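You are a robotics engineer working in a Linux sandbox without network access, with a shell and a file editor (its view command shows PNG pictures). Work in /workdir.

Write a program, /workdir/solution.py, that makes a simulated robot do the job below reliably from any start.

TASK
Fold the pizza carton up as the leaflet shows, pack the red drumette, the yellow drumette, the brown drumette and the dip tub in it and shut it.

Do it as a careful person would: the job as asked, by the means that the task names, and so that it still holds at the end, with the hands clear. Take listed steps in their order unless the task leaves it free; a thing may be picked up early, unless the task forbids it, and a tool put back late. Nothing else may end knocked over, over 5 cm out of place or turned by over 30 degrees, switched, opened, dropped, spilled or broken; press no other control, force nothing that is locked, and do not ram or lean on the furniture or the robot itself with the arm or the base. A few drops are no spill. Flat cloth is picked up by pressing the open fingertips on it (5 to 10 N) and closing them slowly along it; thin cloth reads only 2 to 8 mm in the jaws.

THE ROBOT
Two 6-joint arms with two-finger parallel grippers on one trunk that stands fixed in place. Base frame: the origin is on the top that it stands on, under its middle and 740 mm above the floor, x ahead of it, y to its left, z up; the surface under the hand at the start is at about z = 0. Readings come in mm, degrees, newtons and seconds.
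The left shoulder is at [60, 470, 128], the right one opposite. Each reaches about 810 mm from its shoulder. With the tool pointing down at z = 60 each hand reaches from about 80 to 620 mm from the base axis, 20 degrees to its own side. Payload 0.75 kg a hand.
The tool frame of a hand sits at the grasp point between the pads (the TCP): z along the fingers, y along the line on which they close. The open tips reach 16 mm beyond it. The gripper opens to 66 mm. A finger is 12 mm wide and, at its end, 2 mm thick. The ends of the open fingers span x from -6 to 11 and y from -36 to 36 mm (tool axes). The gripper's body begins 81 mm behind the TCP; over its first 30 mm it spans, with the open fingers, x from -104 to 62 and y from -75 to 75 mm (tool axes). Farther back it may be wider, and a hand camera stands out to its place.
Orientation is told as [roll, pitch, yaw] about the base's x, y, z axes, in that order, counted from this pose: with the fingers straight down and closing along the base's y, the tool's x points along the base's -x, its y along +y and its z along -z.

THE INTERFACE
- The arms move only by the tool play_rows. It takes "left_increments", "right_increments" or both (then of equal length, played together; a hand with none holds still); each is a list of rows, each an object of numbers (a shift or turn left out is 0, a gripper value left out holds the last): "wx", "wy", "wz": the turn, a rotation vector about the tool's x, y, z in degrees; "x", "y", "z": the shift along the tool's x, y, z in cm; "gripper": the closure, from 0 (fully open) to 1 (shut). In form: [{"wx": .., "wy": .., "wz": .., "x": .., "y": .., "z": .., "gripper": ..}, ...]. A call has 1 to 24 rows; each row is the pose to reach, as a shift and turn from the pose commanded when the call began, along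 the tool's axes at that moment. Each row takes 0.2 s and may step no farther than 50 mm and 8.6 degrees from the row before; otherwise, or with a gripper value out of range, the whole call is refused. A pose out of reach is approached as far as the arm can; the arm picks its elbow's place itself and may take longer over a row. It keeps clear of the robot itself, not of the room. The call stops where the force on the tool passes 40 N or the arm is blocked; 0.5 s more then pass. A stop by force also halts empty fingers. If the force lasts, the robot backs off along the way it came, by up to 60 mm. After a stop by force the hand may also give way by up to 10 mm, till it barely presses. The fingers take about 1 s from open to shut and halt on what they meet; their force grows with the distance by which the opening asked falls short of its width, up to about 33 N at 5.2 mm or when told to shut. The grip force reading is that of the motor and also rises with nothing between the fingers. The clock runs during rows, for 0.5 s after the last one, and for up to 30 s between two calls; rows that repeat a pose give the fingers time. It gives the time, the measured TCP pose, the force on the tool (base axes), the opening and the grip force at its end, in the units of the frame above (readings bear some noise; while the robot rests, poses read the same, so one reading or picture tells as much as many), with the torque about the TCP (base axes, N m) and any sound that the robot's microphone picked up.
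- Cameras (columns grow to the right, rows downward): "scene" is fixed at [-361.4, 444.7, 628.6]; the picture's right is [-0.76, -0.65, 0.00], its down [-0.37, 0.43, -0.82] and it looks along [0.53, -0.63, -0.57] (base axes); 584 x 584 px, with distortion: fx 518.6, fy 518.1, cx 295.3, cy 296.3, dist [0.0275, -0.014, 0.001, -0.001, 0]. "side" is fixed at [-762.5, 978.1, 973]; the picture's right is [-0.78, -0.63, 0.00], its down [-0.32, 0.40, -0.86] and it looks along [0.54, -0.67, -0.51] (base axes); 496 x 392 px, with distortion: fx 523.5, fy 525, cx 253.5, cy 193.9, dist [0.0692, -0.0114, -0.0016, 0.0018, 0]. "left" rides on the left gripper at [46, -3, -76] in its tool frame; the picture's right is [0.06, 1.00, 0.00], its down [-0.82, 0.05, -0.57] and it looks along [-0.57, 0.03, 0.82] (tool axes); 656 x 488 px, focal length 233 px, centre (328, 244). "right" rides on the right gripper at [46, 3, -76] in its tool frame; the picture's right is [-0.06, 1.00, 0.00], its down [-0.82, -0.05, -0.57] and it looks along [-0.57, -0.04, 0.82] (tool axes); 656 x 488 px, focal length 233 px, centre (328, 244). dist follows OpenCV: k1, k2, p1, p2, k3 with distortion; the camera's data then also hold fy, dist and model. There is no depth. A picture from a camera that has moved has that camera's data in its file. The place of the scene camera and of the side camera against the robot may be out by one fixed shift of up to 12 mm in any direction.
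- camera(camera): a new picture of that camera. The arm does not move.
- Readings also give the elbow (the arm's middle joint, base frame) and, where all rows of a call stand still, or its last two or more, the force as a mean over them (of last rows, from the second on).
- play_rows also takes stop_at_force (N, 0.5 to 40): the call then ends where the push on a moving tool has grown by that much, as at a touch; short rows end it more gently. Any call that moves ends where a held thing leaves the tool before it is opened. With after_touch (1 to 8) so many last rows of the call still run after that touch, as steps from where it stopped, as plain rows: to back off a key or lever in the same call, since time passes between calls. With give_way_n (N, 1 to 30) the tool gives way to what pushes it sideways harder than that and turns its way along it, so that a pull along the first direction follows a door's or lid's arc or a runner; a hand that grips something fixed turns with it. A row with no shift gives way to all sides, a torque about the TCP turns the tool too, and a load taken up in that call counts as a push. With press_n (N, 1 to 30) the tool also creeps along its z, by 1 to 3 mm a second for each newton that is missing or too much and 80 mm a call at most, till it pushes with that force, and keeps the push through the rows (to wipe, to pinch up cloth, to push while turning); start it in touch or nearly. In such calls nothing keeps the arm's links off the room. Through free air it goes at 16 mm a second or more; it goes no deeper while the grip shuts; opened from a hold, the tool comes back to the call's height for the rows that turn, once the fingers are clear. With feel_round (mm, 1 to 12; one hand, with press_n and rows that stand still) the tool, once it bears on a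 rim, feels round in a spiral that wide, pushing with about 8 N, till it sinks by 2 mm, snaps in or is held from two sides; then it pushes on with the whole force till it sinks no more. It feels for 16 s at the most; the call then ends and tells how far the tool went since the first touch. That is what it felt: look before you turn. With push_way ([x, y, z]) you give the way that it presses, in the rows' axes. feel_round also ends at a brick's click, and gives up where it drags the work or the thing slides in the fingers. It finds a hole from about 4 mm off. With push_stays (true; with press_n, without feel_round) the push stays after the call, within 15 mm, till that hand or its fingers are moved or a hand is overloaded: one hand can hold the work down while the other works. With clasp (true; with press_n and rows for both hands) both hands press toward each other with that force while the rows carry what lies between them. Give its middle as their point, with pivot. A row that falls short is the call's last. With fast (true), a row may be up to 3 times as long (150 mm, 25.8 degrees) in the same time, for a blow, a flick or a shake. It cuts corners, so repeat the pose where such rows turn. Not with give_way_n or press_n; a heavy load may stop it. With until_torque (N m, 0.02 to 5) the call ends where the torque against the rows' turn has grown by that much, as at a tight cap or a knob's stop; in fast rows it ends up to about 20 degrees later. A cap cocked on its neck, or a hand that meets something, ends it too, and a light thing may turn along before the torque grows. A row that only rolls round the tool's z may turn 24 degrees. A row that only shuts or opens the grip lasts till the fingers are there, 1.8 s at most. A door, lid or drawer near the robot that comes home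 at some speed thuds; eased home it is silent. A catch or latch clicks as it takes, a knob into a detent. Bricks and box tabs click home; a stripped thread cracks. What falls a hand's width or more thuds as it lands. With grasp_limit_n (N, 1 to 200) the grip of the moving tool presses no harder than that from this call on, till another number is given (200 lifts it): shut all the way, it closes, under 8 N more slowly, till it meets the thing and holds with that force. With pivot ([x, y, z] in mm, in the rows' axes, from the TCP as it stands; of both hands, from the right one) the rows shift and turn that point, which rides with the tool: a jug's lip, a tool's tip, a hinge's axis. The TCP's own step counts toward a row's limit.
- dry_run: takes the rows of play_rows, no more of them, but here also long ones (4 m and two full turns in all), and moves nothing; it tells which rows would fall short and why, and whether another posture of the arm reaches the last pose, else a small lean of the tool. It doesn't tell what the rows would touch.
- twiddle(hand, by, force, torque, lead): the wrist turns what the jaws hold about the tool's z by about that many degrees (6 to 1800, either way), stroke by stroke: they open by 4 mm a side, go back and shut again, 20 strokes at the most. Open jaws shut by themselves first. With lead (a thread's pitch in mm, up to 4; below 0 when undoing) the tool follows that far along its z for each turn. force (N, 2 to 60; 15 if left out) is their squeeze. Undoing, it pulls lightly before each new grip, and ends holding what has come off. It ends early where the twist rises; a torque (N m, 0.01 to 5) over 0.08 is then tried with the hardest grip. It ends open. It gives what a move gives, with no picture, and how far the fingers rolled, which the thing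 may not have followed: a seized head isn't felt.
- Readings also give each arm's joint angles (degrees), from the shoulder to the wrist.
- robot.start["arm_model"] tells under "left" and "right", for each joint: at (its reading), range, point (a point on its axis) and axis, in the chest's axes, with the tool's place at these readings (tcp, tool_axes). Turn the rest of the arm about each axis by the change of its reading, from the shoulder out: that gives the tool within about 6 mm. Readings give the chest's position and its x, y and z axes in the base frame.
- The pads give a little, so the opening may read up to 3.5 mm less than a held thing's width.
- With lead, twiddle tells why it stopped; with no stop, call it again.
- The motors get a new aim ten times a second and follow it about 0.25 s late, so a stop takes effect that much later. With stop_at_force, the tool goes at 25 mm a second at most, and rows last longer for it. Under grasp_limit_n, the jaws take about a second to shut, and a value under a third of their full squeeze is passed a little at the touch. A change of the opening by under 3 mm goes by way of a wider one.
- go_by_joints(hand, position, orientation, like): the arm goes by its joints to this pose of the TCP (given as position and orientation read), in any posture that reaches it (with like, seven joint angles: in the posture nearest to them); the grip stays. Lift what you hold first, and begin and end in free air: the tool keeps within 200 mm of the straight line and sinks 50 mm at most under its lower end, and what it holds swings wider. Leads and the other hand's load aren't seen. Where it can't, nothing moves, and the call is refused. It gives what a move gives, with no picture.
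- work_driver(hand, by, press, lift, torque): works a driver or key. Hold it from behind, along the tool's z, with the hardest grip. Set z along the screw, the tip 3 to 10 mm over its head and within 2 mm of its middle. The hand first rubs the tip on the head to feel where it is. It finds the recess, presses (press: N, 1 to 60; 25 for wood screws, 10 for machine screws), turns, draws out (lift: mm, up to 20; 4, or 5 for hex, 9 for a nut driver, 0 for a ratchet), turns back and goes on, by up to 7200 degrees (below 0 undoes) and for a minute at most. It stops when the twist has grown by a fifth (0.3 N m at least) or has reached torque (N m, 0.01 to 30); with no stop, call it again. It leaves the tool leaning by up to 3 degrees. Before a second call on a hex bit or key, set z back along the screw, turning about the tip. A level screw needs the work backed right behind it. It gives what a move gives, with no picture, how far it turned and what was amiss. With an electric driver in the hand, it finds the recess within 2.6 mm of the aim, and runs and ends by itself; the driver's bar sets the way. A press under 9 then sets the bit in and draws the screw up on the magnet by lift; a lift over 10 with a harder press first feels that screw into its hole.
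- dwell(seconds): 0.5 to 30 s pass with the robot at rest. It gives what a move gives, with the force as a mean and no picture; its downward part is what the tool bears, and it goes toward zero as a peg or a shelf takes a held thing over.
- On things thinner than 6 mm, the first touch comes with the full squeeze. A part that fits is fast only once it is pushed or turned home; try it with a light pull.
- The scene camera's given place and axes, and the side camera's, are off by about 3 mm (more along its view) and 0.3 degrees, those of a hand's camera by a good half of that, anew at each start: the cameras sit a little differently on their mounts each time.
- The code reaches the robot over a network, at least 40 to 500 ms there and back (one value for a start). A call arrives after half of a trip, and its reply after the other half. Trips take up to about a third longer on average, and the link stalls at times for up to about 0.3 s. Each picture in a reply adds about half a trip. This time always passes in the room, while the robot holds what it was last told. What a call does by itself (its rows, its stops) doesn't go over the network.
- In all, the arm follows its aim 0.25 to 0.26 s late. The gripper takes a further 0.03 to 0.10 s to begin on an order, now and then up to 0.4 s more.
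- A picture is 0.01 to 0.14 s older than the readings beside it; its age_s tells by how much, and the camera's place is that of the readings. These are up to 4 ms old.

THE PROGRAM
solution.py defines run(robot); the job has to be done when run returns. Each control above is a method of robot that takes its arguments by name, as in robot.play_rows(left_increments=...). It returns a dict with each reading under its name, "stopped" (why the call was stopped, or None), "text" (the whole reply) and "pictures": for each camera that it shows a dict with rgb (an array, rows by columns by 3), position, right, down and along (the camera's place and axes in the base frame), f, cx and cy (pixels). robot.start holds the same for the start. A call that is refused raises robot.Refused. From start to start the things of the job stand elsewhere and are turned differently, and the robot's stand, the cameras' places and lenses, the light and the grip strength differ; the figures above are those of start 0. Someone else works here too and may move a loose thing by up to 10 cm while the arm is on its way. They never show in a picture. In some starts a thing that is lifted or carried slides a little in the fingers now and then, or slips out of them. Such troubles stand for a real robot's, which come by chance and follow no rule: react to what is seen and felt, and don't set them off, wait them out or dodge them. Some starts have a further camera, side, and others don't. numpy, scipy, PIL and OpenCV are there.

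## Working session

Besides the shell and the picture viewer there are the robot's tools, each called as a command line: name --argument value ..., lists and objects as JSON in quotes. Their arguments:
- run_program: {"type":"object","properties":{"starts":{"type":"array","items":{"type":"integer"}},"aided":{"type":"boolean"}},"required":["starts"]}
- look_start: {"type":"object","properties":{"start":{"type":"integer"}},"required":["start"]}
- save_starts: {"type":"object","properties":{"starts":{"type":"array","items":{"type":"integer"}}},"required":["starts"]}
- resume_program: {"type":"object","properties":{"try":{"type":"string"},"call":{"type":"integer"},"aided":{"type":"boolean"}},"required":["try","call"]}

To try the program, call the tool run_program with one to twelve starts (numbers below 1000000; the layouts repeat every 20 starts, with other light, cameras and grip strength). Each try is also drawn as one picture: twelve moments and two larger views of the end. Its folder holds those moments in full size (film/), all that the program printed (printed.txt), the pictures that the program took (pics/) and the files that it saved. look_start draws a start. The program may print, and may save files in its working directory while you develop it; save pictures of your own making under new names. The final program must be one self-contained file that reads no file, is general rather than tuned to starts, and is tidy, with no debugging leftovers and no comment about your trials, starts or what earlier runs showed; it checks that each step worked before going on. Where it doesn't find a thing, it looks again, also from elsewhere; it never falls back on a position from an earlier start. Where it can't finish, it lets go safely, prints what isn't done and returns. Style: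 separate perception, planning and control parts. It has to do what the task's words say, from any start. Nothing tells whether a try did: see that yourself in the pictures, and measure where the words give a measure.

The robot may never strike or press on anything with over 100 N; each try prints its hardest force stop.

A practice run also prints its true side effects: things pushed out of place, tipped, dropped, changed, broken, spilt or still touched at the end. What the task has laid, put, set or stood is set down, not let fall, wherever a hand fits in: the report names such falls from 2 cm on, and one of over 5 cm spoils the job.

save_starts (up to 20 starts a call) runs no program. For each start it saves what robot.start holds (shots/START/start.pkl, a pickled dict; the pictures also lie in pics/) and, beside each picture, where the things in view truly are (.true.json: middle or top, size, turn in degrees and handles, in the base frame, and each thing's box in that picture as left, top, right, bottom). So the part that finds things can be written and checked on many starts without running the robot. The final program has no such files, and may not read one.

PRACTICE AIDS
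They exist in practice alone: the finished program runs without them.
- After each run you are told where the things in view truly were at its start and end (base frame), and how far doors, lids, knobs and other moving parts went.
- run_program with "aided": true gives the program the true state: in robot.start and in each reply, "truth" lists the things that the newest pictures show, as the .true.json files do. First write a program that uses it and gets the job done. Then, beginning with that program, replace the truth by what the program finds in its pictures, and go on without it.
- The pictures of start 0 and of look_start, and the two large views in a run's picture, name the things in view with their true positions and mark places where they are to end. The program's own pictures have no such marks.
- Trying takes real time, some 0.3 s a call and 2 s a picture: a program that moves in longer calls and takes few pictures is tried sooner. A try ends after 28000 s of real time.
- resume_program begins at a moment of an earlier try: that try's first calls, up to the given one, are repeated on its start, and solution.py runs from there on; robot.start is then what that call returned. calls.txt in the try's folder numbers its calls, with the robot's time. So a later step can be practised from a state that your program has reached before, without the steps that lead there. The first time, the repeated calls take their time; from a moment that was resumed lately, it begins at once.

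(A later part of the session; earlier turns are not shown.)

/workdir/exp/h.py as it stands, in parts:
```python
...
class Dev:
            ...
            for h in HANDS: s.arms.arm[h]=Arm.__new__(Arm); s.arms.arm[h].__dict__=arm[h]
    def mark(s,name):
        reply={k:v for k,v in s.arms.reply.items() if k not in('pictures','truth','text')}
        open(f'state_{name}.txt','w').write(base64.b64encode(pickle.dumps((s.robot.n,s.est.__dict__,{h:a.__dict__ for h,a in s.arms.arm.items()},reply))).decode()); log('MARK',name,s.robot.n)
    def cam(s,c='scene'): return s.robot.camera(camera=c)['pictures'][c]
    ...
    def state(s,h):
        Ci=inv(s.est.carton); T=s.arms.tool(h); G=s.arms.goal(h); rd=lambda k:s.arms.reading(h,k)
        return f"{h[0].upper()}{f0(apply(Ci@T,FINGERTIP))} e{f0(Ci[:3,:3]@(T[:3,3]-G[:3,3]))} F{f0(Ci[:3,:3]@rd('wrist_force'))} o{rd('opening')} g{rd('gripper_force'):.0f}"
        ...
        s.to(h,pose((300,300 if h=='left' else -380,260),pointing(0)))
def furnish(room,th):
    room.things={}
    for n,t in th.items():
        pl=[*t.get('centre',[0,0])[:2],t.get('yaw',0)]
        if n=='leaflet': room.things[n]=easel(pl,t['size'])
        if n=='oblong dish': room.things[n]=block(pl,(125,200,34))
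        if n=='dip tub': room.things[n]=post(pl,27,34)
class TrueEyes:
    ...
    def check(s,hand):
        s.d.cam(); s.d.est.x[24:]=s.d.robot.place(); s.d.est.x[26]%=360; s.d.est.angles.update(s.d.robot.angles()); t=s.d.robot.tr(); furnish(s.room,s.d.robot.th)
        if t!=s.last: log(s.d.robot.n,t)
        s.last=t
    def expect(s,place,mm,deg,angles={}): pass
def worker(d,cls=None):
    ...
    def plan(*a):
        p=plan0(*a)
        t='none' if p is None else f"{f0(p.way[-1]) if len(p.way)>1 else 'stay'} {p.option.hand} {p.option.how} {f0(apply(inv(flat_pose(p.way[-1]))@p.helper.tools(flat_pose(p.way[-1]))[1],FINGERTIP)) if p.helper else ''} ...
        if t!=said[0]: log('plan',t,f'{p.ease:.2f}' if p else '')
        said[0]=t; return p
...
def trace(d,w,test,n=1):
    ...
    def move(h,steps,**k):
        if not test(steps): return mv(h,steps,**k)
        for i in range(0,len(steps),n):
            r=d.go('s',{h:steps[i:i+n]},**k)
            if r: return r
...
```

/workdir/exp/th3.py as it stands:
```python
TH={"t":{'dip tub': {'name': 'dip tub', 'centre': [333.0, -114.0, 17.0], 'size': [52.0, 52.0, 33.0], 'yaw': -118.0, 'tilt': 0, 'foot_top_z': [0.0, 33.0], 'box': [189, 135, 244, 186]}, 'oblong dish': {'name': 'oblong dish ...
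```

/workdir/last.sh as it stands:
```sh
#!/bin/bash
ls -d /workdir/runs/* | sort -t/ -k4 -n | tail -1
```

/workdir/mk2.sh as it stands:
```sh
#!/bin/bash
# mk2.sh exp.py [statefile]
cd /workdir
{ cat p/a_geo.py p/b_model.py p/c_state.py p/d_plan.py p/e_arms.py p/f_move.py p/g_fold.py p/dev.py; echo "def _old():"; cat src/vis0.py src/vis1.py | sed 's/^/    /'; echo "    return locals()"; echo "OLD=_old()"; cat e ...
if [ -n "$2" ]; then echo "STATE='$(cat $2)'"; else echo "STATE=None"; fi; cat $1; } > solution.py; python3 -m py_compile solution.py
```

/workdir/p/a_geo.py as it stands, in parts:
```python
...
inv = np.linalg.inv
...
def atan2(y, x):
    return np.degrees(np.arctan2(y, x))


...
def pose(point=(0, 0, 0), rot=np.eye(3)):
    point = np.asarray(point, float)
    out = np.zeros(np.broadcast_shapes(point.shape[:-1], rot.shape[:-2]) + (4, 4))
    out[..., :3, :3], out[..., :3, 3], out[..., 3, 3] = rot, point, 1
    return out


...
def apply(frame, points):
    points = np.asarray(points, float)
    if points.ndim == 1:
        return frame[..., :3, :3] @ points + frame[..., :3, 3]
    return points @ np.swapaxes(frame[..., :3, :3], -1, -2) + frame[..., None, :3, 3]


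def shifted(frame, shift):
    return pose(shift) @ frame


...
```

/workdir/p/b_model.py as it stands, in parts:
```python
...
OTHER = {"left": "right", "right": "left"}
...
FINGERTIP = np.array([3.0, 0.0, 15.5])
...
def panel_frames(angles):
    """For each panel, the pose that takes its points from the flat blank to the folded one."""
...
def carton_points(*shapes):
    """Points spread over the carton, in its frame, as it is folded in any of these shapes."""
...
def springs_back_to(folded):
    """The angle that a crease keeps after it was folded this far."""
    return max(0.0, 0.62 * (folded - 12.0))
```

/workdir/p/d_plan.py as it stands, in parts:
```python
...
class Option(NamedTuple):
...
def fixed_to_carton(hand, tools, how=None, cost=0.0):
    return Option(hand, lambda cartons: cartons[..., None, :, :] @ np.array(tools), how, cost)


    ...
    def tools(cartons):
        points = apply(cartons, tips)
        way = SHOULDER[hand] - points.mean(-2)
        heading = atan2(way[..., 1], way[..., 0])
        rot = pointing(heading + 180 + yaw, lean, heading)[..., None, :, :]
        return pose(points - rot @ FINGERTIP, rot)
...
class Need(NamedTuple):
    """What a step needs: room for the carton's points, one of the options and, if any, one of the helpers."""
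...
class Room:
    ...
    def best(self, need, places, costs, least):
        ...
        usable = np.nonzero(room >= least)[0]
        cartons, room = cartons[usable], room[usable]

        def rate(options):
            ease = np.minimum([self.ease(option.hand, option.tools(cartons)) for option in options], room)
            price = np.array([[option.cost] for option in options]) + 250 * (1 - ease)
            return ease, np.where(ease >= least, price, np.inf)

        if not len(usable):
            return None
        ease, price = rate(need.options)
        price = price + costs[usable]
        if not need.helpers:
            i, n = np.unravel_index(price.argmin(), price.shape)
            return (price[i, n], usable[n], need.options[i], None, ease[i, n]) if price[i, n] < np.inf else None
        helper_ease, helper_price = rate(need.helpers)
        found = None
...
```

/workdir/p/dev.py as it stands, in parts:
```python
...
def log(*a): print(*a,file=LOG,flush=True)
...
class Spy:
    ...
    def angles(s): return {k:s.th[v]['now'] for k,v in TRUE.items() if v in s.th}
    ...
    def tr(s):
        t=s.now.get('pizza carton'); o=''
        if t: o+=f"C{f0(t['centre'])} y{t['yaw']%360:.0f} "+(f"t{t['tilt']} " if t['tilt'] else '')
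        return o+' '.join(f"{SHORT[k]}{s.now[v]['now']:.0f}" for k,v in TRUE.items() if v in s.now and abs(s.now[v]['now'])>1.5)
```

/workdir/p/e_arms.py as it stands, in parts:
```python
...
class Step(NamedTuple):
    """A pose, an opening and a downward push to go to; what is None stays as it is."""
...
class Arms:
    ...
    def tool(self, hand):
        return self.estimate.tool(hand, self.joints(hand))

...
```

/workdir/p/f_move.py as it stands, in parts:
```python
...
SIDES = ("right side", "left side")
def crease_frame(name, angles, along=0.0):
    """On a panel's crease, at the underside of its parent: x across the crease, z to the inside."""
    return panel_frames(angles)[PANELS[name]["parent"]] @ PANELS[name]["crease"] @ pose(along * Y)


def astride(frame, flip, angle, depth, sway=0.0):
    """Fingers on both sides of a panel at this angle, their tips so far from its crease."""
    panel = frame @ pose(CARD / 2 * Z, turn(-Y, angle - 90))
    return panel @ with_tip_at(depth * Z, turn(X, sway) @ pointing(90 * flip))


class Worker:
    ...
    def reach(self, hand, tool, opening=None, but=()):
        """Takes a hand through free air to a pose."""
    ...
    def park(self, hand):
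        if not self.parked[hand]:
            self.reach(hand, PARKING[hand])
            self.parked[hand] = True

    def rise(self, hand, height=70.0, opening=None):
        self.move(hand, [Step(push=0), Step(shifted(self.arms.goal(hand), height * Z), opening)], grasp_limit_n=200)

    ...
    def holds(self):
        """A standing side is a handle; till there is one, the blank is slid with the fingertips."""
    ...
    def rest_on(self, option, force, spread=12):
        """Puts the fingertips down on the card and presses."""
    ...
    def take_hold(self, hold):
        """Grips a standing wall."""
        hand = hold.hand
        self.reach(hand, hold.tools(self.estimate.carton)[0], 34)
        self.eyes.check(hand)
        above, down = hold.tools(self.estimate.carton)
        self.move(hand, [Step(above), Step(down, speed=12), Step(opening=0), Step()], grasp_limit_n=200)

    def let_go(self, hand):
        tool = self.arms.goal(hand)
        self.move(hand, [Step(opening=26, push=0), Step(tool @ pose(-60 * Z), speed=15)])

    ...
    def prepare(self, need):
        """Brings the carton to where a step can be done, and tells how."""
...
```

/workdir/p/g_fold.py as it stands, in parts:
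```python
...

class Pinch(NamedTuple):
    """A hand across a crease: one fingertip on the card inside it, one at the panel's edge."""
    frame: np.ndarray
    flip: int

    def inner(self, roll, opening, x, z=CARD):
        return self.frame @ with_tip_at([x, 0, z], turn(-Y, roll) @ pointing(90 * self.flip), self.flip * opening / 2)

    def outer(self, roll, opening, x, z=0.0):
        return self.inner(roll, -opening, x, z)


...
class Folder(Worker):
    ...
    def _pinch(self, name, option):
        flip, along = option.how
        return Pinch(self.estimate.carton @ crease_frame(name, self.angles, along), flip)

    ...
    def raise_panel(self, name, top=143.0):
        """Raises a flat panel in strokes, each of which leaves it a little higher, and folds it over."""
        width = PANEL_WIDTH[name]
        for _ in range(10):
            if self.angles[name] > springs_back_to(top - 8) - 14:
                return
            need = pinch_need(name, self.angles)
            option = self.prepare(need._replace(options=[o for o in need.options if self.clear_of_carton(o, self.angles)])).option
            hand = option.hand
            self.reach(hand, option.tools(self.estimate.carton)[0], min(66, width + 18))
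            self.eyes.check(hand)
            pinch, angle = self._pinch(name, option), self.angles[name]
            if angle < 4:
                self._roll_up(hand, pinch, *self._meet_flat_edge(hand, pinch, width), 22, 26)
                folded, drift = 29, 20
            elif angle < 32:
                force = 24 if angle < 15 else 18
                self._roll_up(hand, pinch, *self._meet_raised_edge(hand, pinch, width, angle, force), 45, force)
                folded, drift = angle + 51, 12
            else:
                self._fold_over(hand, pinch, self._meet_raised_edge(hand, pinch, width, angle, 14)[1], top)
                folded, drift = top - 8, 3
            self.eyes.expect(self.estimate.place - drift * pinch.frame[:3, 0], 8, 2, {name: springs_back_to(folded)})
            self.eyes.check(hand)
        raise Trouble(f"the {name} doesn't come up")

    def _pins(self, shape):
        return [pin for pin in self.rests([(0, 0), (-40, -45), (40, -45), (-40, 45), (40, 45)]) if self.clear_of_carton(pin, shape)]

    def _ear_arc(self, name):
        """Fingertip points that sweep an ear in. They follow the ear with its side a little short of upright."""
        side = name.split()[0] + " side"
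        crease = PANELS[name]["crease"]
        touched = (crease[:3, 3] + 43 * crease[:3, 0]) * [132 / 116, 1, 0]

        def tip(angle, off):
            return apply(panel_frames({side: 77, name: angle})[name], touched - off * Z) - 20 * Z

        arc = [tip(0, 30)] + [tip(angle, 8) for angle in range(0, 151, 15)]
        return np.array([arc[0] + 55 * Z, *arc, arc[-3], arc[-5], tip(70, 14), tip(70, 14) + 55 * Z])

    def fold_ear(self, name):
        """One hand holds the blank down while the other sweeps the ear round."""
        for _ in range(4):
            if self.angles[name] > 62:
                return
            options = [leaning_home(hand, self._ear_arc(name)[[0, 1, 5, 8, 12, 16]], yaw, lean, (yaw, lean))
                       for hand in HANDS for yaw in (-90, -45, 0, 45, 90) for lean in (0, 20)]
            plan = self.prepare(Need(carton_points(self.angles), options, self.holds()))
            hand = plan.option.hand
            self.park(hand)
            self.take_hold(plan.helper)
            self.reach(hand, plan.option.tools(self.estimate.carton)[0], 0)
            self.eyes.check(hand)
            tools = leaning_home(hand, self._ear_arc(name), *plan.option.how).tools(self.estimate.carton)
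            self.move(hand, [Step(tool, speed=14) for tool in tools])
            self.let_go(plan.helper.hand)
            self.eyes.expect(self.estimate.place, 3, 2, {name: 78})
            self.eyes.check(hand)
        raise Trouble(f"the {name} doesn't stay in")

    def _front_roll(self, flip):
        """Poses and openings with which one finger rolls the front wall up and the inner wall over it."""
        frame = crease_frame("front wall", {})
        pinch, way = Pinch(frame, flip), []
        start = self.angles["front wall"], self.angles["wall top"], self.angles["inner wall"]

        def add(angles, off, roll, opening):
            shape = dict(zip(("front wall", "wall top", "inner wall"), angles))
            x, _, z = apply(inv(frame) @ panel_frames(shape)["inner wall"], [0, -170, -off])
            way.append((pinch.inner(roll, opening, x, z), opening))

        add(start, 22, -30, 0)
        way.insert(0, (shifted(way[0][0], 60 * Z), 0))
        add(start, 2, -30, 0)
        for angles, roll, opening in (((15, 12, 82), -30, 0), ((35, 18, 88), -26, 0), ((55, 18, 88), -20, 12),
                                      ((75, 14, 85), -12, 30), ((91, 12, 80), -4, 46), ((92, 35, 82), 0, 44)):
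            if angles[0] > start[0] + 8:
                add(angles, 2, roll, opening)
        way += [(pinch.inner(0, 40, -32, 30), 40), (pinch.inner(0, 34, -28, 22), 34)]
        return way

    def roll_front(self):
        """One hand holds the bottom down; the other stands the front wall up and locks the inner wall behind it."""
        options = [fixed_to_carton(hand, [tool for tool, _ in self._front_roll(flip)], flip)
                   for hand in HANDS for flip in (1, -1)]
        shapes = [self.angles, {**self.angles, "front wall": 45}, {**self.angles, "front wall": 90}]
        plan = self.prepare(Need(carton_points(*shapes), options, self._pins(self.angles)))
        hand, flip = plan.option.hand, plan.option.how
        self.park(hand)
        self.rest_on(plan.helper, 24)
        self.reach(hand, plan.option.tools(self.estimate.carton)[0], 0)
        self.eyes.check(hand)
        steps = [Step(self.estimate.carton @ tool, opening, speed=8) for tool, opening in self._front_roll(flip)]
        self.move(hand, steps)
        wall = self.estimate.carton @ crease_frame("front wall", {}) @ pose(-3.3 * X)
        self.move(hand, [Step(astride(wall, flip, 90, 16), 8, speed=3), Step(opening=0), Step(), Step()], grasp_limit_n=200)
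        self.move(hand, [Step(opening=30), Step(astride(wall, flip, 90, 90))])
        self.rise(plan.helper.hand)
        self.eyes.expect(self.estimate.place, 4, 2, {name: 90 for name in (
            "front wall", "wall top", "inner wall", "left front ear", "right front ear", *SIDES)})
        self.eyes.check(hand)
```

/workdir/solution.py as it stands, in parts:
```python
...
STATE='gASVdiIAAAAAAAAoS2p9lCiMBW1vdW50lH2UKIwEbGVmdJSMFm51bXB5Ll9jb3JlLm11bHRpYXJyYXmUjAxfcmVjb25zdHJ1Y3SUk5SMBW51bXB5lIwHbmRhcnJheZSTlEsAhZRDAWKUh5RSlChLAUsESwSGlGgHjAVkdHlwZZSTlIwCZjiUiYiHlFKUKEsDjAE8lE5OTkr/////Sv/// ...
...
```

```bash
cd /workdir && python3 - <<'E'
s=open('p/g_fold.py').read()
s=s.replace("options, self._pins(self.angles)))\n        hand, flip","options, self.holds()))\n        hand, flip")
s=s.replace("        self.rest_on(plan.helper, 24)\n","        self.take_hold(plan.helper)\n        self.move(plan.helper.hand, [Step(push=8)])\n")
s=s.replace("        self.rise(plan.helper.hand)\n","        self.let_go(plan.helper.hand)\n")
i=s.index("    def _pins("); j=s.index("    def _ear_arc")
s=s[:i]+s[j:]
open('p/g_fold.py','w').write(s)
E
cat > exp/g5.py <<'E'
def run(robot):
    d=Dev(robot,STATE); w=worker(d)
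    w.raise_panel('inner wall'); d.mark('iw')
    trace(d,w,lambda s:len(s)>8 and s[0].spin!=4 or len(s)==4 and s[0].speed==3)
    w.roll_front(); d.mark('front')
E
sed -i 's/^def furnish(room,th):/def furnish(room,th):\n    th={k:v for k,v in th.items() if k!="dip tub"}/' exp/h.py
./mk2.sh exp/g5.py runs/045_start3/state_ears.txt
```

```text
(no output)
```

resume_program --try "045_start3" --call 162 --aided true

```text
start 3: the program crashed; ended at 413 s after 69 calls; force stops 0; side effects: none; picture: runs/046_start3/film.png
truly, at the start (base frame, mm): pizza carton middle [135.0, -239.0, 2.0], turned 179.0 degrees; red drumette middle [171.0, 93.0, 18.0], turned 101.0 degrees; pizza carton inside top [135.0, -241.0, 3.0], turned 179.0 degrees; yellow drumette middle [231.0, 108.0, 19.0], turned -77.0 degrees; brown drumette middle [290.0, 124.0, 18.0], turned 109.0 degrees; dip tub middle [333.0, -114.0, 17.0], turned -118.0 degrees; oblong dish middle [231.0, 108.0, 6.0], turned 105.0 degrees; pizza carton left front ear middle [252.0, -128.0, 2.0], turned to -0.0 degrees (shut 90.0, open 0.0); pizza carton inner wall middle [137.0, -74.0, 2.0], turned to 0.0 degrees (shut 90.0, open 0.0); pizza carton wall top middle [136.0, -101.0, 2.0], turned to -0.0 degrees (shut 90.0, open 0.0); pizza carton front wall middle [136.0, -129.0, 2.0], turned to -0.0 degrees (shut 90.0, open 0.0); pizza carton left side middle [251.0, -240.0, 2.0], turned to 0.0 degrees (shut 90.0, open 0.0); leaflet middle [551.0, -169.0, 133.0], turned -110.0 degrees; pizza carton left back ear middle [249.0, -351.0, 2.0], turned to 0.0 degrees (shut 90.0, open 0.0); pizza carton right front ear middle [21.0, -126.0, 2.0], turned to -0.0 degrees (shut 90.0, open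 0.0); pizza carton back wall middle [134.0, -350.0, 2.0], turned to -0.0 degrees (shut 90.0, open 0.0)
truly, at the end (base frame, mm): pizza carton middle [252.0, -285.0, 2.0], turned -167.0 degrees; red drumette middle [171.0, 93.0, 18.0], turned 101.0 degrees; pizza carton inside top [253.0, -287.0, 3.0], turned -167.0 degrees; yellow drumette middle [231.0, 108.0, 19.0], turned -77.0 degrees; brown drumette middle [290.0, 124.0, 18.0], turned 109.0 degrees; dip tub middle [357.0, -115.0, 17.0], turned -102.0 degrees; pizza carton inner wall middle [220.0, -140.0, 27.0], turned to 48.0 degrees (shut 90.0, open 0.0); pizza carton wall top middle [223.0, -151.0, 4.0], turned to 20.8 degrees (shut 90.0, open 0.0); pizza carton front wall middle [229.0, -177.0, 2.0], turned to 1.1 degrees (shut 90.0, open 0.0); pizza carton left front ear middle [306.0, -177.0, 34.0], turned to 67.7 degrees (shut 90.0, open 0.0); pizza carton right front ear middle [161.0, -213.0, 34.0], turned to 74.8 degrees (shut 90.0, open 0.0); pizza carton left side middle [351.0, -264.0, 24.0], turned to 67.3 degrees (shut 90.0, open 0.0); pizza carton right side middle [155.0, -307.0, 24.0], turned to 69.6 degrees (shut 90.0, open 0.0); oblong dish middle [231.0, 108.0, 6.0], turned 105.0 degrees; pizza carton back wall middle [276.0, -394.0, 2.0], turned to -0.0 degrees (shut 90.0, open 0.0); pizza carton left back ear middle [375.0, -371.0, 24.0], turned to -0.3 degrees (shut 90.0, open 0.0)
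truly, parts that move: pizza carton left front ear turns from 90 (shut) to 0 (open) degrees: -0 at the start, -0 to 131.6 on the way, 67.7 at the end; pizza carton inner wall turns from 90 (shut) to 0 (open) degrees: 0 at the start, -0.1 to 90 on the way, 48 at the end; pizza carton wall top turns from 90 (shut) to 0 (open) degrees: -0 at the start, -1.1 to 45.8 on the way, 20.8 at the end; pizza carton front wall turns from 90 (shut) to 0 (open) degrees: -0 at the start, -0.3 to 7.6 on the way, 1.1 at the end; pizza carton left side turns from 90 (shut) to 0 (open) degrees: 0 at the start, 0 to 83.6 on the way, 67.3 at the end; pizza carton left back ear turns from 90 (shut) to 0 (open) degrees: 0 at the start, -0.3 to 0 on the way, -0.3 at the end; pizza carton right front ear turns from 90 (shut) to 0 (open) degrees: -0 at the start, -0.1 to 142.2 on the way, 74.8 at the end; pizza carton back wall turns from 90 (shut) to 0 (open) degrees: -0 at the start, -0.1 to 0.4 on the way, -0 at the end
Traceback (most recent call last):
  File "solution.py", line 1359, in run
    w.raise_panel('inner wall'); d.mark('iw')
    ~~~~~~~~~~~~~^^^^^^^^^^^^^^
  File "solution.py", line 992, in raise_panel
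    option = self.prepare(need._replace(options=[o for o in need.options if self.clear_of_carton(o, self.angles)])).option
             ~~~~~~~~~~~~^^^^^^^^^^^^^^^^^^^^^^^^^^^^^^^^^^^^^^^^^^^^^^^^^^^^^^^^^^^^^^^^^^^^^^^^^^^^^^^^^^^^^^^^^^
  File "solution.py", line 879, in prepare
    plan = self.room.plan(need, self.estimate.place, points, holds[0].how == "grip")
  File "solution.py", line 1332, in plan
    p=plan0(*a)
  File "solution.py", line 511, in plan
    found = self.best(need, place[None], np.zeros(1), 0.55)
  File "solution.py", line 471, in best
    i, n = np.unravel_index(price.argmin(), price.shape)
                            ~~~~~~~~~~~~^^
ValueError: attempt to get argmin of an empty sequence
```

```bash
cd /workdir && cat $(./last.sh)/log.txt
```

```text
163 C[183 -197 2] y201 LS67 RS70 LFE68 RFE75
plan [243 -212 191] right (-1, 0)  1.00
170 C[242 -210 2] y191 LS67 RS70 LFE68 RFE75
plan stay right (-1, 0)  0.90
184 C[247 -234 2] y191 LS67 RS70 LFE68 RFE75 IW3
200 C[249 -256 2] y191 LS67 RS70 LFE67 RFE74 IW6
212 C[250 -268 2] y192 LS67 RS70 LFE67 RFE74 IW23
223 C[254 -281 2] y193 LS67 RS70 LFE67 RFE74 IW35
231 C[252 -285 2] y193 LS67 RS70 LFE68 RFE75 WT21 IW48
```

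```bash
cd /workdir && python3 - <<'E'
s=open('p/g_fold.py').read()
s=s.replace("""        for _ in range(10):
            if self.angles[name] > springs_back_to(top - 8) - 14:
                return
""","""        for _ in range(10):
            angle = self.angles[name] + (self.angles["wall top"] if name == "inner wall" else 0)
            if angle > springs_back_to(top - 8) - 18:
                return
""").replace("pinch, angle = self._pinch(name, option), self.angles[name]","pinch = self._pinch(name, option)")
open('p/g_fold.py','w').write(s)
s=open('exp/h.py').read()
s=s.replace("def mark(s,name):","def mark(s,name,quiet=False):").replace("log('MARK',name,s.robot.n)","quiet or log('MARK',name,s.robot.n)")
s=s.replace("        s.last=t\n","        s.last=t; s.d.mark(s.d.robot.n,True)\n")
open('exp/h.py','w').write(s)
E
./mk2.sh exp/g5.py runs/045_start3/state_ears.txt; python3 tmp/lay.py; ls tmp/*.png | head -50; cat tmp/lay.py | tail -5
```

```text
tmp/010_start17.png
tmp/010_start3.png
tmp/a.png
tmp/m.png
tmp/scenes0.png
tmp/scenes12.png
tmp/scenes18.png
tmp/scenes6.png
    for n,col in(('leaflet',(0,150,0)),('oblong dish',(200,0,0)),('dip tub',(0,0,255))):
        if n in t:
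            o=t[n]; s=np.array(o['size'][:2])/2; poly(apply(flat_pose([*o['centre'][:2],o['yaw']]),np.array([[s[0],s[1],0],[-s[0],s[1],0],[-s[0],-s[1],0],[s[0],-s[1],0]])),col,2)
    cv2.putText(im,str(i),(5,20),0,.7,(0,0,0),2); cv2.rectangle(im,(0,0),(im.shape[1]-1,im.shape[0]-1),(128,128,128)); return im
cv2.imwrite('/workdir/tmp/a.png',np.vstack([np.hstack([draw(4*r+c) for c in range(4)]) for r in range(5)]))
```

resume_program --try "045_start3" --call 162 --aided true

```text
start 3: the program ran to its end; ended at 484 s after 102 calls; force stops 1, the hardest at 40 N; side effects: none; picture: runs/047_start3/film.png
truly, at the start (base frame, mm): pizza carton middle [135.0, -239.0, 2.0], turned 179.0 degrees; red drumette middle [171.0, 93.0, 18.0], turned 101.0 degrees; pizza carton inside top [135.0, -241.0, 3.0], turned 179.0 degrees; yellow drumette middle [231.0, 108.0, 19.0], turned -77.0 degrees; brown drumette middle [290.0, 124.0, 18.0], turned 109.0 degrees; dip tub middle [333.0, -114.0, 17.0], turned -118.0 degrees; oblong dish middle [231.0, 108.0, 6.0], turned 105.0 degrees; pizza carton left front ear middle [252.0, -128.0, 2.0], turned to -0.0 degrees (shut 90.0, open 0.0); pizza carton inner wall middle [137.0, -74.0, 2.0], turned to 0.0 degrees (shut 90.0, open 0.0); pizza carton wall top middle [136.0, -101.0, 2.0], turned to -0.0 degrees (shut 90.0, open 0.0); pizza carton front wall middle [136.0, -129.0, 2.0], turned to -0.0 degrees (shut 90.0, open 0.0); pizza carton left side middle [251.0, -240.0, 2.0], turned to 0.0 degrees (shut 90.0, open 0.0); leaflet middle [551.0, -169.0, 133.0], turned -110.0 degrees; pizza carton left back ear middle [249.0, -351.0, 2.0], turned to 0.0 degrees (shut 90.0, open 0.0); pizza carton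 right front ear middle [21.0, -126.0, 2.0], turned to -0.0 degrees (shut 90.0, open 0.0); pizza carton back wall middle [134.0, -350.0, 2.0], turned to -0.0 degrees (shut 90.0, open 0.0)
truly, at the end (base frame, mm): pizza carton middle [205.0, -195.0, 2.0], turned 115.0 degrees; red drumette middle [171.0, 93.0, 18.0], turned 101.0 degrees; pizza carton inside top [204.0, -196.0, 3.0], turned 115.0 degrees; yellow drumette middle [231.0, 108.0, 19.0], turned -77.0 degrees; brown drumette middle [290.0, 124.0, 18.0], turned 109.0 degrees; dip tub middle [416.0, -130.0, 17.0], turned -52.0 degrees; pizza carton right back ear middle [63.0, -151.0, 24.0], turned to -0.3 degrees (shut 90.0, open 0.0); pizza carton right side middle [163.0, -105.0, 24.0], turned to 69.9 degrees (shut 90.0, open 0.0); pizza carton left front ear middle [323.0, -225.0, 34.0], turned to 67.5 degrees (shut 90.0, open 0.0); pizza carton inner wall middle [339.0, -133.0, 25.0], turned to 73.9 degrees (shut 90.0, open 0.0); pizza carton right front ear middle [257.0, -91.0, 34.0], turned to 74.7 degrees (shut 90.0, open 0.0); pizza carton front wall middle [306.0, -149.0, 2.0], turned to 0.6 degrees (shut 90.0, open 0.0); pizza carton wall top middle [331.0, -137.0, 2.0], turned to 1.0 degrees (shut 90.0, open 0.0); pizza carton back wall middle [105.0, -242.0, 2.0], turned to 0.1 degrees (shut 90.0, open 0.0); pizza carton left side middle [248.0, -287.0, 24.0], turned to 67.0 degrees (shut 90.0, open 0.0); pizza carton right lid wing middle [-38.0, -191.0, 2.0], turned to 0.3 degrees (shut 90.0, open 0.0)
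truly, parts that move: pizza carton left front ear turns from 90 (shut) to 0 (open) degrees: -0 at the start, -0 to 75.1 on the way, 67.5 at the end; pizza carton inner wall turns from 90 (shut) to 0 (open) degrees: 0 at the start, -0.3 to 141.7 on the way, 73.9 at the end; pizza carton wall top turns from 90 (shut) to 0 (open) degrees: -0 at the start, -1.2 to 12.9 on the way, 1 at the end; pizza carton front wall turns from 90 (shut) to 0 (open) degrees: -0 at the start, -0.2 to 3.8 on the way, 0.6 at the end; pizza carton left side turns from 90 (shut) to 0 (open) degrees: 0 at the start, 0 to 67.5 on the way, 67 at the end; pizza carton left back ear turns from 90 (shut) to 0 (open) degrees: 0 at the start, -0.3 to 0 on the way, -0.3 at the end; pizza carton right front ear turns from 90 (shut) to 0 (open) degrees: -0 at the start, -0 to 75.1 on the way, 74.7 at the end; pizza carton back wall turns from 90 (shut) to 0 (open) degrees: -0 at the start, -0.2 to 0.1 on the way, 0.1 at the end
```

```bash
cd /workdir && cat $(./last.sh)/log.txt
```

```text
163 C[183 -197 2] y201 LS67 RS70 LFE68 RFE75
plan [243 -212 191] right (-1, 0)  1.00
170 C[242 -209 2] y191 LS68 RS70 LFE68 RFE75
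plan stay right (-1, 0)  0.83
186 C[246 -232 2] y192 LS68 RS70 LFE68 RFE75 IW3
202 C[249 -253 2] y192 LS68 RS70 LFE67 RFE74 IW6
  ! 213 {'stopped': 'stopped in row 1 (right hand): the force on the tool passed its limit at 40 N (the readings are from after the'}
214 C[248 -264 2] y192 LS67 RS70 LFE67 RFE74 WT2 IW56
217 C[249 -265 2] y192 LS67 RS70 LFE67 RFE74 IW27
227 C[252 -259 2] y193 LS67 RS70 LFE68 RFE75 IW74
MARK iw 227
plan [222 -214 114] right -1 [97 55 25] 1.00
233 C[238 -215 2] y124 LS67 RS70 LFE68 RFE75 IW74
plan [208 -200 114] right -1 [97 55 25] 1.00
240 C[206 -198 2] y115 LS67 RS70 LFE68 RFE75 IW74
plan stay right -1 [97 55 25] 1.00
242 C[206 -198 2] y115 LS67 RS70 RFE75 IW74
246 C[205 -195 2] y115 RS78 LFE68 RFE75 IW74
247 s R[-0 -171 84] e[-0 -0 -0] F[-4 8 -1] o0.1 g23 | C[205 -195 2] y115 RS78 LFE68 RFE75 IW74
248 s R[1 -171 25] e[1 -0 0] F[2 -1 1] o0.1 g23 | C[205 -195 2] y115 RS78 LFE68 RFE75 IW74
249 s R[0 -152 28] e[0 -0 -1] F[2 -9 -0] o0.1 g22 | C[205 -195 2] y115 RS78 LFE68 RFE75 IW75
250 s R[-1 -133 44] e[-1 -1 -1] F[3 -8 -0] o0.1 g22 | C[205 -195 2] y115 LS67 RS78 LFE68 RFE75 FW4 WT3 IW97
251 s R[0 -110 54] e[1 -1 -1] F[3 -7 -1] o0.1 g22 | C[205 -195 2] y115 LS67 RS78 LFE68 RFE75 IW74
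252 s R[0 -96 57] e[0 -1 -1] F[3 -5 -1] o12.1 g0 | C[205 -195 2] y115 LS67 RS78 LFE68 RFE75 IW74
253 s R[0 -86 57] e[0 -0 -1] F[2 -4 0] o29.7 g0 | C[205 -195 2] y115 LS67 RS78 LFE68 RFE75 IW74
254 s R[1 -78 56] e[1 0 -0] F[3 -5 0] o46.1 g0 | C[205 -195 2] y115 LS67 RS77 LFE68 RFE75 IW74
255 s R[0 -75 43] e[0 0 -1] F[2 -5 -1] o44.1 g0 | C[205 -195 2] y115 LS67 RS77 LFE68 RFE75 IW74
256 s R[0 -75 31] e[0 -0 1] F[-0 -0 2] o40.3 g0 | C[205 -195 2] y115 LS67 RS77 LFE68 RFE75 IW74
257 s R[1 -75 23] e[1 0 1] F[0 -0 2] o33.3 g0 | C[205 -195 2] y115 LS67 RS77 LFE68 RFE75 IW74
258 s R[1 -83 18] e[1 1 1] F[-2 4 -0] o7.7 g0 | C[205 -195 2] y115 LS67 RS77 LFE68 RFE75 IW74
259 s R[-0 -84 17] e[-0 -1 -0] F[-2 4 1] o0.0 g22 | C[205 -195 2] y115 LS67 RS77 LFE68 RFE75 IW74
260 s R[-0 -84 17] e[-0 -1 -0] F[-2 4 0] o0.0 g22 | C[205 -195 2] y115 LS67 RS77 LFE68 RFE75 IW74
261 s R[-0 -85 18] e[-0 -1 0] F[-1 4 0] o0.0 g23 | C[205 -195 2] y115 LS67 RS77 LFE68 RFE75 IW74
264 C[205 -195 2] y115 LS67 RS70 LFE68 RFE75 IW74
MARK front 264
```

```bash
cd /workdir && python3 - <<'E'
s=open('p/g_fold.py').read()
i=s.index("    def _front_roll(")
s=s[:i]+'''    def _front_shape(self, wall, bend):
        """The front's three angles with the wall at this angle and the inner wall bent so far against it."""
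        top, inner = self.angles["wall top"], self.angles["inner wall"]
        share = (90 - top) / (180 - top - inner) if bend > top + inner else 0.5
        top += share * (bend - top - inner)
        return {"front wall": wall, "wall top": top, "inner wall": bend - top}

    def _front_lift(self, flip, along):
        """Tool poses, in the carton's frame, that raise the front wall by the inner wall."""
        def astride_at(wall, slope, depth=17):
            shape = self._front_shape(wall, slope - wall)
            return astride(crease_frame("inner wall", shape, along), flip, shape["inner wall"], depth)

        start = self.angles["front wall"]
        slope = min(sum(self.angles[name] for name in FRONT) + 6, 122)
        arc = [astride_at(wall, min(slope + 1.2 * (wall - start), 122)) for wall in np.linspace(start, 108, 10)]
        return [astride_at(start, slope, 80), *arc, astride_at(85, 118), astride_at(60, 104), astride_at(60, 104, 80)]

    def _front_roll(self, flip):
        """Steps, in the carton's frame: one finger rolls the inner wall over while the other backs the front wall."""
        frame = crease_frame("front wall", {})

        def step(wall, bend, off, push, backing=None):
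            x, _, z = apply(inv(frame) @ panel_frames(self._front_shape(wall, bend))["inner wall"], [0, -169, -off])
            across, down = (41, 29) if backing is None else (2 - x, z - backing)
            opening = np.hypot(across, down)
            return Step(Pinch(frame, flip).inner(-atan2(down, across), opening, x, z), opening, push, speed=7)

        wall, bend = self.angles["front wall"], self.angles["wall top"] + self.angles["inner wall"]
        start = step(wall, bend, 18, 0)
        steps = [start._replace(pose=shifted(start.pose, 40 * Z), speed=25), start._replace(speed=15), step(wall, bend, 2, 0),
                 step((wall + 93) / 2, bend + 10, 2, 2), step(93, max(bend + 20, 60), 2, 5)]
        return steps + [step(92, *stage) for stage in ((90, 1, 10, 35), (120, 0, 10, 30), (145, 0, 6, 25), (165, 0, 3, 22))]

    def _hold_for(self, options, shapes):
        """Brings the carton to where one hand can work on it, and has the other hold it. Tells the option chosen."""
        plan = self.prepare(Need(carton_points(self.angles, *({**self.angles, **shape} for shape in shapes)), options, self.holds()))
        self.park(plan.option.hand)
        self.take_hold(plan.helper)
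        self.move(plan.helper.hand, [Step(push=7)])
        return plan.option

    def lift_front(self):
        """One hand holds the carton while the other grips the inner wall and swings the front wall up with it."""
        options = [fixed_to_carton(hand, np.array(self._front_lift(flip, along))[[0, 1, 5, 10, 13]], (flip, along), abs(along) / 3)
                   for hand in HANDS for flip in (1, -1) for along in (0, -40, 40)]
        option = self._hold_for(options, [{"front wall": 45}])
        hand = option.hand
        self.reach(hand, option.tools(self.estimate.carton)[0], 34)
        self.eyes.check(hand)
        above, down, *arc, away = self.estimate.carton @ np.array(self._front_lift(*option.how))
        self.move(hand, [Step(above), Step(down, speed=12), Step(opening=0), Step()], grasp_limit_n=200)
        self.move(hand, [Step(tool, speed=10) for tool in arc] + [Step(opening=34), Step(away, speed=15)])
        self.let_go(OTHER[hand])
        self.eyes.expect(self.estimate.place, 4, 2, self._front_shape(55, 45))
        self.eyes.check(hand)

    def roll_front(self):
        """One hand holds the carton; the other rolls the inner wall over the ears and squeezes its tabs home."""
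        options = [fixed_to_carton(hand, [step.pose for step in self._front_roll(flip)[::2]], flip)
                   for hand in HANDS for flip in (1, -1)]
        option = self._hold_for(options, [])
        hand, flip = option.hand, option.how
        self.reach(hand, option.tools(self.estimate.carton)[0], 50)
        self.eyes.check(hand)
        self.move(hand, [step._replace(pose=self.estimate.carton @ step.pose) for step in self._front_roll(flip)])
        wall = self.estimate.carton @ crease_frame("front wall", {}) @ pose(-3.3 * X)
        self.move(hand, [Step(astride(wall, flip, 90, 18), 8, 0, speed=3), Step(opening=0), Step(), Step()], grasp_limit_n=200)
        self.let_go(hand)
        self.let_go(OTHER[hand])
        self.eyes.expect(self.estimate.place, 4, 2, dict.fromkeys((*FRONT, *SIDES, "left front ear", "right front ear"), 90))
        self.eyes.check(hand)
'''
s=s.replace("class Pinch(NamedTuple)",'FRONT = ("front wall", "wall top", "inner wall")\n\n\nclass Pinch(NamedTuple)').replace("======\n\n\nFRONT","======\n\nFRONT")
open('p/g_fold.py','w').write(s)
s=open('p/d_plan.py').read()
s=s.replace("if not len(usable):","if not len(usable) or not need.options:")
open('p/d_plan.py','w').write(s)
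E
cat > exp/g5.py <<'E'
def run(robot):
    d=Dev(robot,STATE); w=worker(d)
    trace(d,w,lambda s:len(s)>8 and s[0].spin!=4 or len(s)==4 and s[0].speed==3)
    w.lift_front(); d.mark('lift')
    w.roll_front(); d.mark('front')
E
./mk2.sh exp/g5.py runs/047_start3/state_242.txt
```

```text
(no output)
```

resume_program --try "047_start3" --call 242 --aided true

```text
start 3: the program ran to its end; ended at 604 s after 62 calls; force stops 2, the hardest at 58 N; side effects: none; picture: runs/048_start3/film.png
truly, at the start (base frame, mm): pizza carton middle [135.0, -239.0, 2.0], turned 179.0 degrees; red drumette middle [171.0, 93.0, 18.0], turned 101.0 degrees; pizza carton inside top [135.0, -241.0, 3.0], turned 179.0 degrees; yellow drumette middle [231.0, 108.0, 19.0], turned -77.0 degrees; brown drumette middle [290.0, 124.0, 18.0], turned 109.0 degrees; dip tub middle [333.0, -114.0, 17.0], turned -118.0 degrees; oblong dish middle [231.0, 108.0, 6.0], turned 105.0 degrees; pizza carton left front ear middle [252.0, -128.0, 2.0], turned to -0.0 degrees (shut 90.0, open 0.0); pizza carton inner wall middle [137.0, -74.0, 2.0], turned to 0.0 degrees (shut 90.0, open 0.0); pizza carton wall top middle [136.0, -101.0, 2.0], turned to -0.0 degrees (shut 90.0, open 0.0); pizza carton front wall middle [136.0, -129.0, 2.0], turned to -0.0 degrees (shut 90.0, open 0.0); pizza carton left side middle [251.0, -240.0, 2.0], turned to 0.0 degrees (shut 90.0, open 0.0); leaflet middle [551.0, -169.0, 133.0], turned -110.0 degrees; pizza carton left back ear middle [249.0, -351.0, 2.0], turned to 0.0 degrees (shut 90.0, open 0.0); pizza carton right front ear middle [21.0, -126.0, 2.0], turned to -0.0 degrees (shut 90.0, open 0.0); pizza carton back wall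 middle [134.0, -350.0, 2.0], turned to -0.0 degrees (shut 90.0, open 0.0)
truly, at the end (base frame, mm): pizza carton middle [127.0, -219.0, 2.0], turned 54.0 degrees; red drumette middle [171.0, 93.0, 18.0], turned 101.0 degrees; pizza carton inside top [126.0, -218.0, 3.0], turned 54.0 degrees; yellow drumette middle [231.0, 108.0, 19.0], turned -77.0 degrees; brown drumette middle [290.0, 124.0, 18.0], turned 109.0 degrees; dip tub middle [406.0, -126.0, 17.0], turned -69.0 degrees; pizza carton inner wall middle [260.0, -314.0, 10.0], turned to 21.0 degrees (shut 90.0, open 0.0); pizza carton wall top middle [239.0, -299.0, 2.0], turned to -0.0 degrees (shut 90.0, open 0.0); pizza carton front wall middle [217.0, -283.0, 2.0], turned to 0.0 degrees (shut 90.0, open 0.0); pizza carton left front ear middle [159.0, -336.0, 34.0], turned to 66.8 degrees (shut 90.0, open 0.0); pizza carton right side middle [188.0, -133.0, 21.0], turned to 54.3 degrees (shut 90.0, open 0.0); pizza carton right front ear middle [249.0, -205.0, 37.0], turned to 74.4 degrees (shut 90.0, open 0.0); pizza carton right back ear middle [97.0, -71.0, 23.0], turned to 6.4 degrees (shut 90.0, open 0.0); pizza carton left side middle [68.0, -301.0, 24.0], turned to 66.0 degrees (shut 90.0, open 0.0); pizza carton back wall middle [37.0, -155.0, 2.0], turned to -0.0 degrees (shut 90.0, open 0.0); pizza carton left back ear middle [-22.0, -238.0, 23.0], turned to -1.3 degrees (shut 90.0, open 0.0)
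truly, parts that move: pizza carton left front ear turns from 90 (shut) to 0 (open) degrees: -0 at the start, -0 to 67.9 on the way, 66.8 at the end; pizza carton inner wall turns from 90 (shut) to 0 (open) degrees: 0 at the start, -0.3 to 52.1 on the way, 21 at the end; pizza carton wall top turns from 90 (shut) to 0 (open) degrees: -0 at the start, -4.9 to 12.9 on the way, -0 at the end; pizza carton front wall turns from 90 (shut) to 0 (open) degrees: -0 at the start, -2.7 to 0.7 on the way, 0 at the end; pizza carton left side turns from 90 (shut) to 0 (open) degrees: 0 at the start, 0 to 67.5 on the way, 66 at the end; pizza carton left back ear turns from 90 (shut) to 0 (open) degrees: 0 at the start, -1.4 to 0 on the way, -1.3 at the end; pizza carton right front ear turns from 90 (shut) to 0 (open) degrees: -0 at the start, -0 to 75.1 on the way, 74.4 at the end; pizza carton back wall turns from 90 (shut) to 0 (open) degrees: -0 at the start, -0.3 to 0.2 on the way, -0 at the end
```

```bash
cd /workdir && cat $(./last.sh)/log.txt
```

```text
243 C[176 -214 2] y115 LS66 RS70 LFE67 RFE75 RBE6 IW16
plan [176 -229 45] right (1, -40) [97 55 25] 0.97
251 C[176 -230 2] y46 LS66 RS70 LFE67 RFE74 RBE6 IW16
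plan stay right (1, -40) [97 55 25] 0.97
256 C[176 -230 2] y46 LS66 RS70 RFE74 RBE6
260 C[173 -232 2] y46 RS77 LFE67 RFE74 RBE6 IW16
  ! 261 {'stopped': 'stopped in row 8 (right hand): the force on the tool passed its limit at 47 N (the readings are from after the'}
262 s R[-42 -171 27] e[-2 -17 4] F[-3 -22 5] o34.8 g3 | C[170 -230 2] y44 RS78 LFE67 RFE74 RBE6 IW18
263 s R[-41 -158 41] e[-2 -11 3] F[-3 -12 5] o34.2 g2 | C[170 -230 2] y44 RS79 LFE67 RFE74 RBE6 WT2 IW37
264 s R[-39 -142 52] e[1 -4 2] F[3 -2 -1] o33.7 g0 | C[171 -231 2] y45 LS66 RS78 LFE67 RFE74 RBE6 IW22
265 s R[-39 -130 62] e[1 -4 2] F[4 -2 -0] o33.7 g0 | C[172 -231 2] y45 LS66 RS78 LFE67 RFE74 RBE6 IW22
266 s R[-38 -116 69] e[1 -4 2] F[4 -0 -1] o33.7 g0 | C[172 -231 2] y45 LS66 RS78 LFE67 RFE74 RBE6 IW22
267 s R[-39 -100 73] e[1 -3 3] F[-4 -2 -1] o33.7 g0 | C[172 -231 2] y45 LS66 RS78 LFE67 RFE74 RBE6 IW22
268 s R[-39 -85 73] e[0 -3 3] F[-3 -2 -1] o33.7 g0 | C[172 -231 2] y45 LS66 RS78 LFE67 RFE74 RBE6 IW22
269 s R[-40 -75 73] e[0 -4 3] F[-3 -2 -0] o33.7 g0 | C[172 -231 2] y45 LS66 RS78 LFE67 RFE74 RBE6 IW22
270 s R[-40 -64 71] e[0 -4 3] F[-3 -1 -1] o33.7 g0 | C[172 -231 2] y45 LS66 RS78 LFE67 RFE74 RBE6 IW22
271 s R[-40 -85 74] e[0 -3 3] F[4 2 0] o33.7 g0 | C[172 -231 2] y45 LS66 RS78 LFE67 RFE74 RBE6 IW22
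272 s R[-39 -111 69] e[1 -3 3] F[5 2 0] o33.7 g0 | C[172 -231 2] y45 LS66 RS78 LFE67 RFE74 RBE6 IW22
273 s R[-39 -111 69] e[1 -3 3] F[4 1 -0] o33.7 g0 | C[172 -231 2] y45 LS66 RS78 LFE67 RFE74 RBE6 IW22
274 s R[-40 -96 129] e[0 -3 2] F[2 -1 -2] o33.7 g0 | C[172 -231 2] y45 LS66 RS78 LFE67 RFE74 RBE6 IW22
276 C[172 -231 2] y45 LS66 RS70 LFE67 RFE74 RBE6 IW22
MARK lift 276
plan [172 -246 55] right -1 [97 55 25] 1.00
285 C[173 -247 2] y54 LS66 RS70 LFE67 RFE74 RBE6 IW22
plan stay right -1 [97 -0 25] 1.00
294 C[167 -254 2] y53 LS66 RS62 LFE67 RFE74 RBE6 IW22
295 s R[1 -195 19] e[1 -0 -1] F[2 -4 -1] o49.8 g0 | C[167 -254 2] y53 LS66 RS62 LFE67 RFE74 RBE6 IW22
  ! 296 {'stopped': 'stopped in row 3 (right hand): the force on the tool passed its limit at 58 N (the readings are from after the'}
296 s R[1 -198 10] e[0 0 0] F[-6 3 27] o46.1 g0 | C[167 -254 2] y53 LS66 RS61 LFE67 RFE74 RBE6 IW22
298 s R[2 -85 19] e[2 -2 -0] F[4 0 -1] o7.4 g0 | C[122 -222 2] y54 LS66 RS61 LFE67 RFE74 RBE6 IW21
299 s R[2 -85 19] e[2 -2 0] F[4 -1 -0] o0.0 g23 | C[122 -222 2] y54 LS66 RS61 LFE67 RFE74 RBE6 IW21
300 s R[2 -85 19] e[2 -2 -0] F[4 -0 -1] o0.0 g23 | C[122 -222 2] y54 LS66 RS61 LFE67 RFE74 RBE6 IW21
301 s R[1 -85 19] e[2 -2 -0] F[4 -1 -1] o0.0 g22 | C[122 -222 2] y54 LS66 RS61 LFE67 RFE74 RBE6 IW21
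304 C[127 -219 2] y54 LS66 RS54 LFE67 RFE74 RBE6 IW21
MARK front 304
```

```bash
cd /workdir && cat >> exp/h.py <<'E'

def trace_all(d,test=lambda paths:True,only=None):
    mv=d.arms.move
    def move(paths,**k):
        r=mv(paths,**k)
        if test(paths):
            t=d.robot.tr()
            if only: t=' '.join(x for x in t.replace(' -','_-').split() if x.startswith(only))
            log(d.robot.n,' '.join(d.state(h)+f' p{d.arms.arm[h].push:.0f}' for h in paths),'|',t)
        return r
    d.arms.move=move
def low(d): return lambda paths: any(apply(d.arms.tool(h),FINGERTIP)[2]<45 for h in paths)
E
cat > exp/g5.py <<'E'
def run(robot):
    d=Dev(robot,STATE); w=worker(d)
    trace_all(d,low(d),('IW','WT','FW','t'))
    w.raise_panel('inner wall'); d.mark('iw')
E
./mk2.sh exp/g5.py runs/045_start3/state_ears.txt
```

```text
(no output)
```

resume_program --try "045_start3" --call 162 --aided true

```text
start 3: the program ran to its end; ended at 399 s after 61 calls; force stops 1, the hardest at 44 N; side effects: none; picture: runs/049_start3/film.png
truly, at the start (base frame, mm): pizza carton middle [135.0, -239.0, 2.0], turned 179.0 degrees; red drumette middle [171.0, 93.0, 18.0], turned 101.0 degrees; pizza carton inside top [135.0, -241.0, 3.0], turned 179.0 degrees; yellow drumette middle [231.0, 108.0, 19.0], turned -77.0 degrees; brown drumette middle [290.0, 124.0, 18.0], turned 109.0 degrees; dip tub middle [333.0, -114.0, 17.0], turned -118.0 degrees; oblong dish middle [231.0, 108.0, 6.0], turned 105.0 degrees; pizza carton left front ear middle [252.0, -128.0, 2.0], turned to -0.0 degrees (shut 90.0, open 0.0); pizza carton inner wall middle [137.0, -74.0, 2.0], turned to 0.0 degrees (shut 90.0, open 0.0); pizza carton wall top middle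 [136.0, -101.0, 2.0], turned to -0.0 degrees (shut 90.0, open 0.0); pizza carton front wall middle [136.0, -129.0, 2.0], turned to -0.0 degrees (shut 90.0, open 0.0); pizza carton left side middle [251.0, -240.0, 2.0], turned to 0.0 degrees (shut 90.0, open 0.0); leaflet middle [551.0, -169.0, 133.0], turned -110.0 degrees; pizza carton left back ear middle [249.0, -351.0, 2.0], turned to 0.0 degrees (shut 90.0, open 0.0); pizza carton right front ear middle [21.0, -126.0, 2.0], turned to -0.0 degrees (shut 90.0, open 0.0); pizza carton back wall middle [134.0, -350.0, 2.0], turned to -0.0 degrees (shut 90.0, open 0.0)
truly, at the end (base frame, mm): pizza carton middle [251.0, -255.0, 2.0], turned -164.0 degrees; red drumette middle [171.0, 93.0, 18.0], turned 101.0 degrees; pizza carton inside top [252.0, -257.0, 3.0], turned -164.0 degrees; yellow drumette middle [231.0, 108.0, 19.0], turned -77.0 degrees; brown drumette middle [290.0, 124.0, 18.0], turned 109.0 degrees; dip tub middle [357.0, -113.0, 17.0], turned -105.0 degrees; pizza carton inner wall middle [212.0, -114.0, 26.0], turned to 73.2 degrees (shut 90.0, open 0.0); pizza carton wall top middle [214.0, -122.0, 3.0], turned to 1.4 degrees (shut 90.0, open 0.0); pizza carton front wall middle [222.0, -149.0, 2.0], turned to 1.1 degrees (shut 90.0, open 0.0); pizza carton right front ear middle [156.0, -188.0, 34.0], turned to 74.7 degrees (shut 90.0, open 0.0); pizza carton left front ear middle [299.0, -144.0, 34.0], turned to 67.6 degrees (shut 90.0, open 0.0); pizza carton right side middle [155.0, -282.0, 24.0], turned to 69.6 degrees (shut 90.0, open 0.0); pizza carton left side middle [348.0, -228.0, 24.0], turned to 67.4 degrees (shut 90.0, open 0.0); oblong dish middle [231.0, 108.0, 6.0], turned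 105.0 degrees; pizza carton back wall middle [281.0, -362.0, 2.0], turned to -0.0 degrees (shut 90.0, open 0.0); pizza carton right back ear middle [185.0, -389.0, 24.0], turned to -0.3 degrees (shut 90.0, open 0.0)
truly, parts that move: pizza carton left front ear turns from 90 (shut) to 0 (open) degrees: -0 at the start, -0 to 74.6 on the way, 67.6 at the end; pizza carton inner wall turns from 90 (shut) to 0 (open) degrees: 0 at the start, -0.1 to 140.5 on the way, 73.2 at the end; pizza carton wall top turns from 90 (shut) to 0 (open) degrees: -0 at the start, -1.7 to 12.9 on the way, 1.4 at the end; pizza carton front wall turns from 90 (shut) to 0 (open) degrees: -0 at the start, -0.4 to 1.1 on the way, 1.1 at the end; pizza carton left side turns from 90 (shut) to 0 (open) degrees: 0 at the start, 0 to 67.5 on the way, 67.4 at the end; pizza carton left back ear turns from 90 (shut) to 0 (open) degrees: 0 at the start, -0.3 to 0 on the way, -0.3 at the end; pizza carton right front ear turns from 90 (shut) to 0 (open) degrees: -0 at the start, -0 to 74.9 on the way, 74.7 at the end; pizza carton back wall turns from 90 (shut) to 0 (open) degrees: -0 at the start, -0 to 0.1 on the way, -0 at the end
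```

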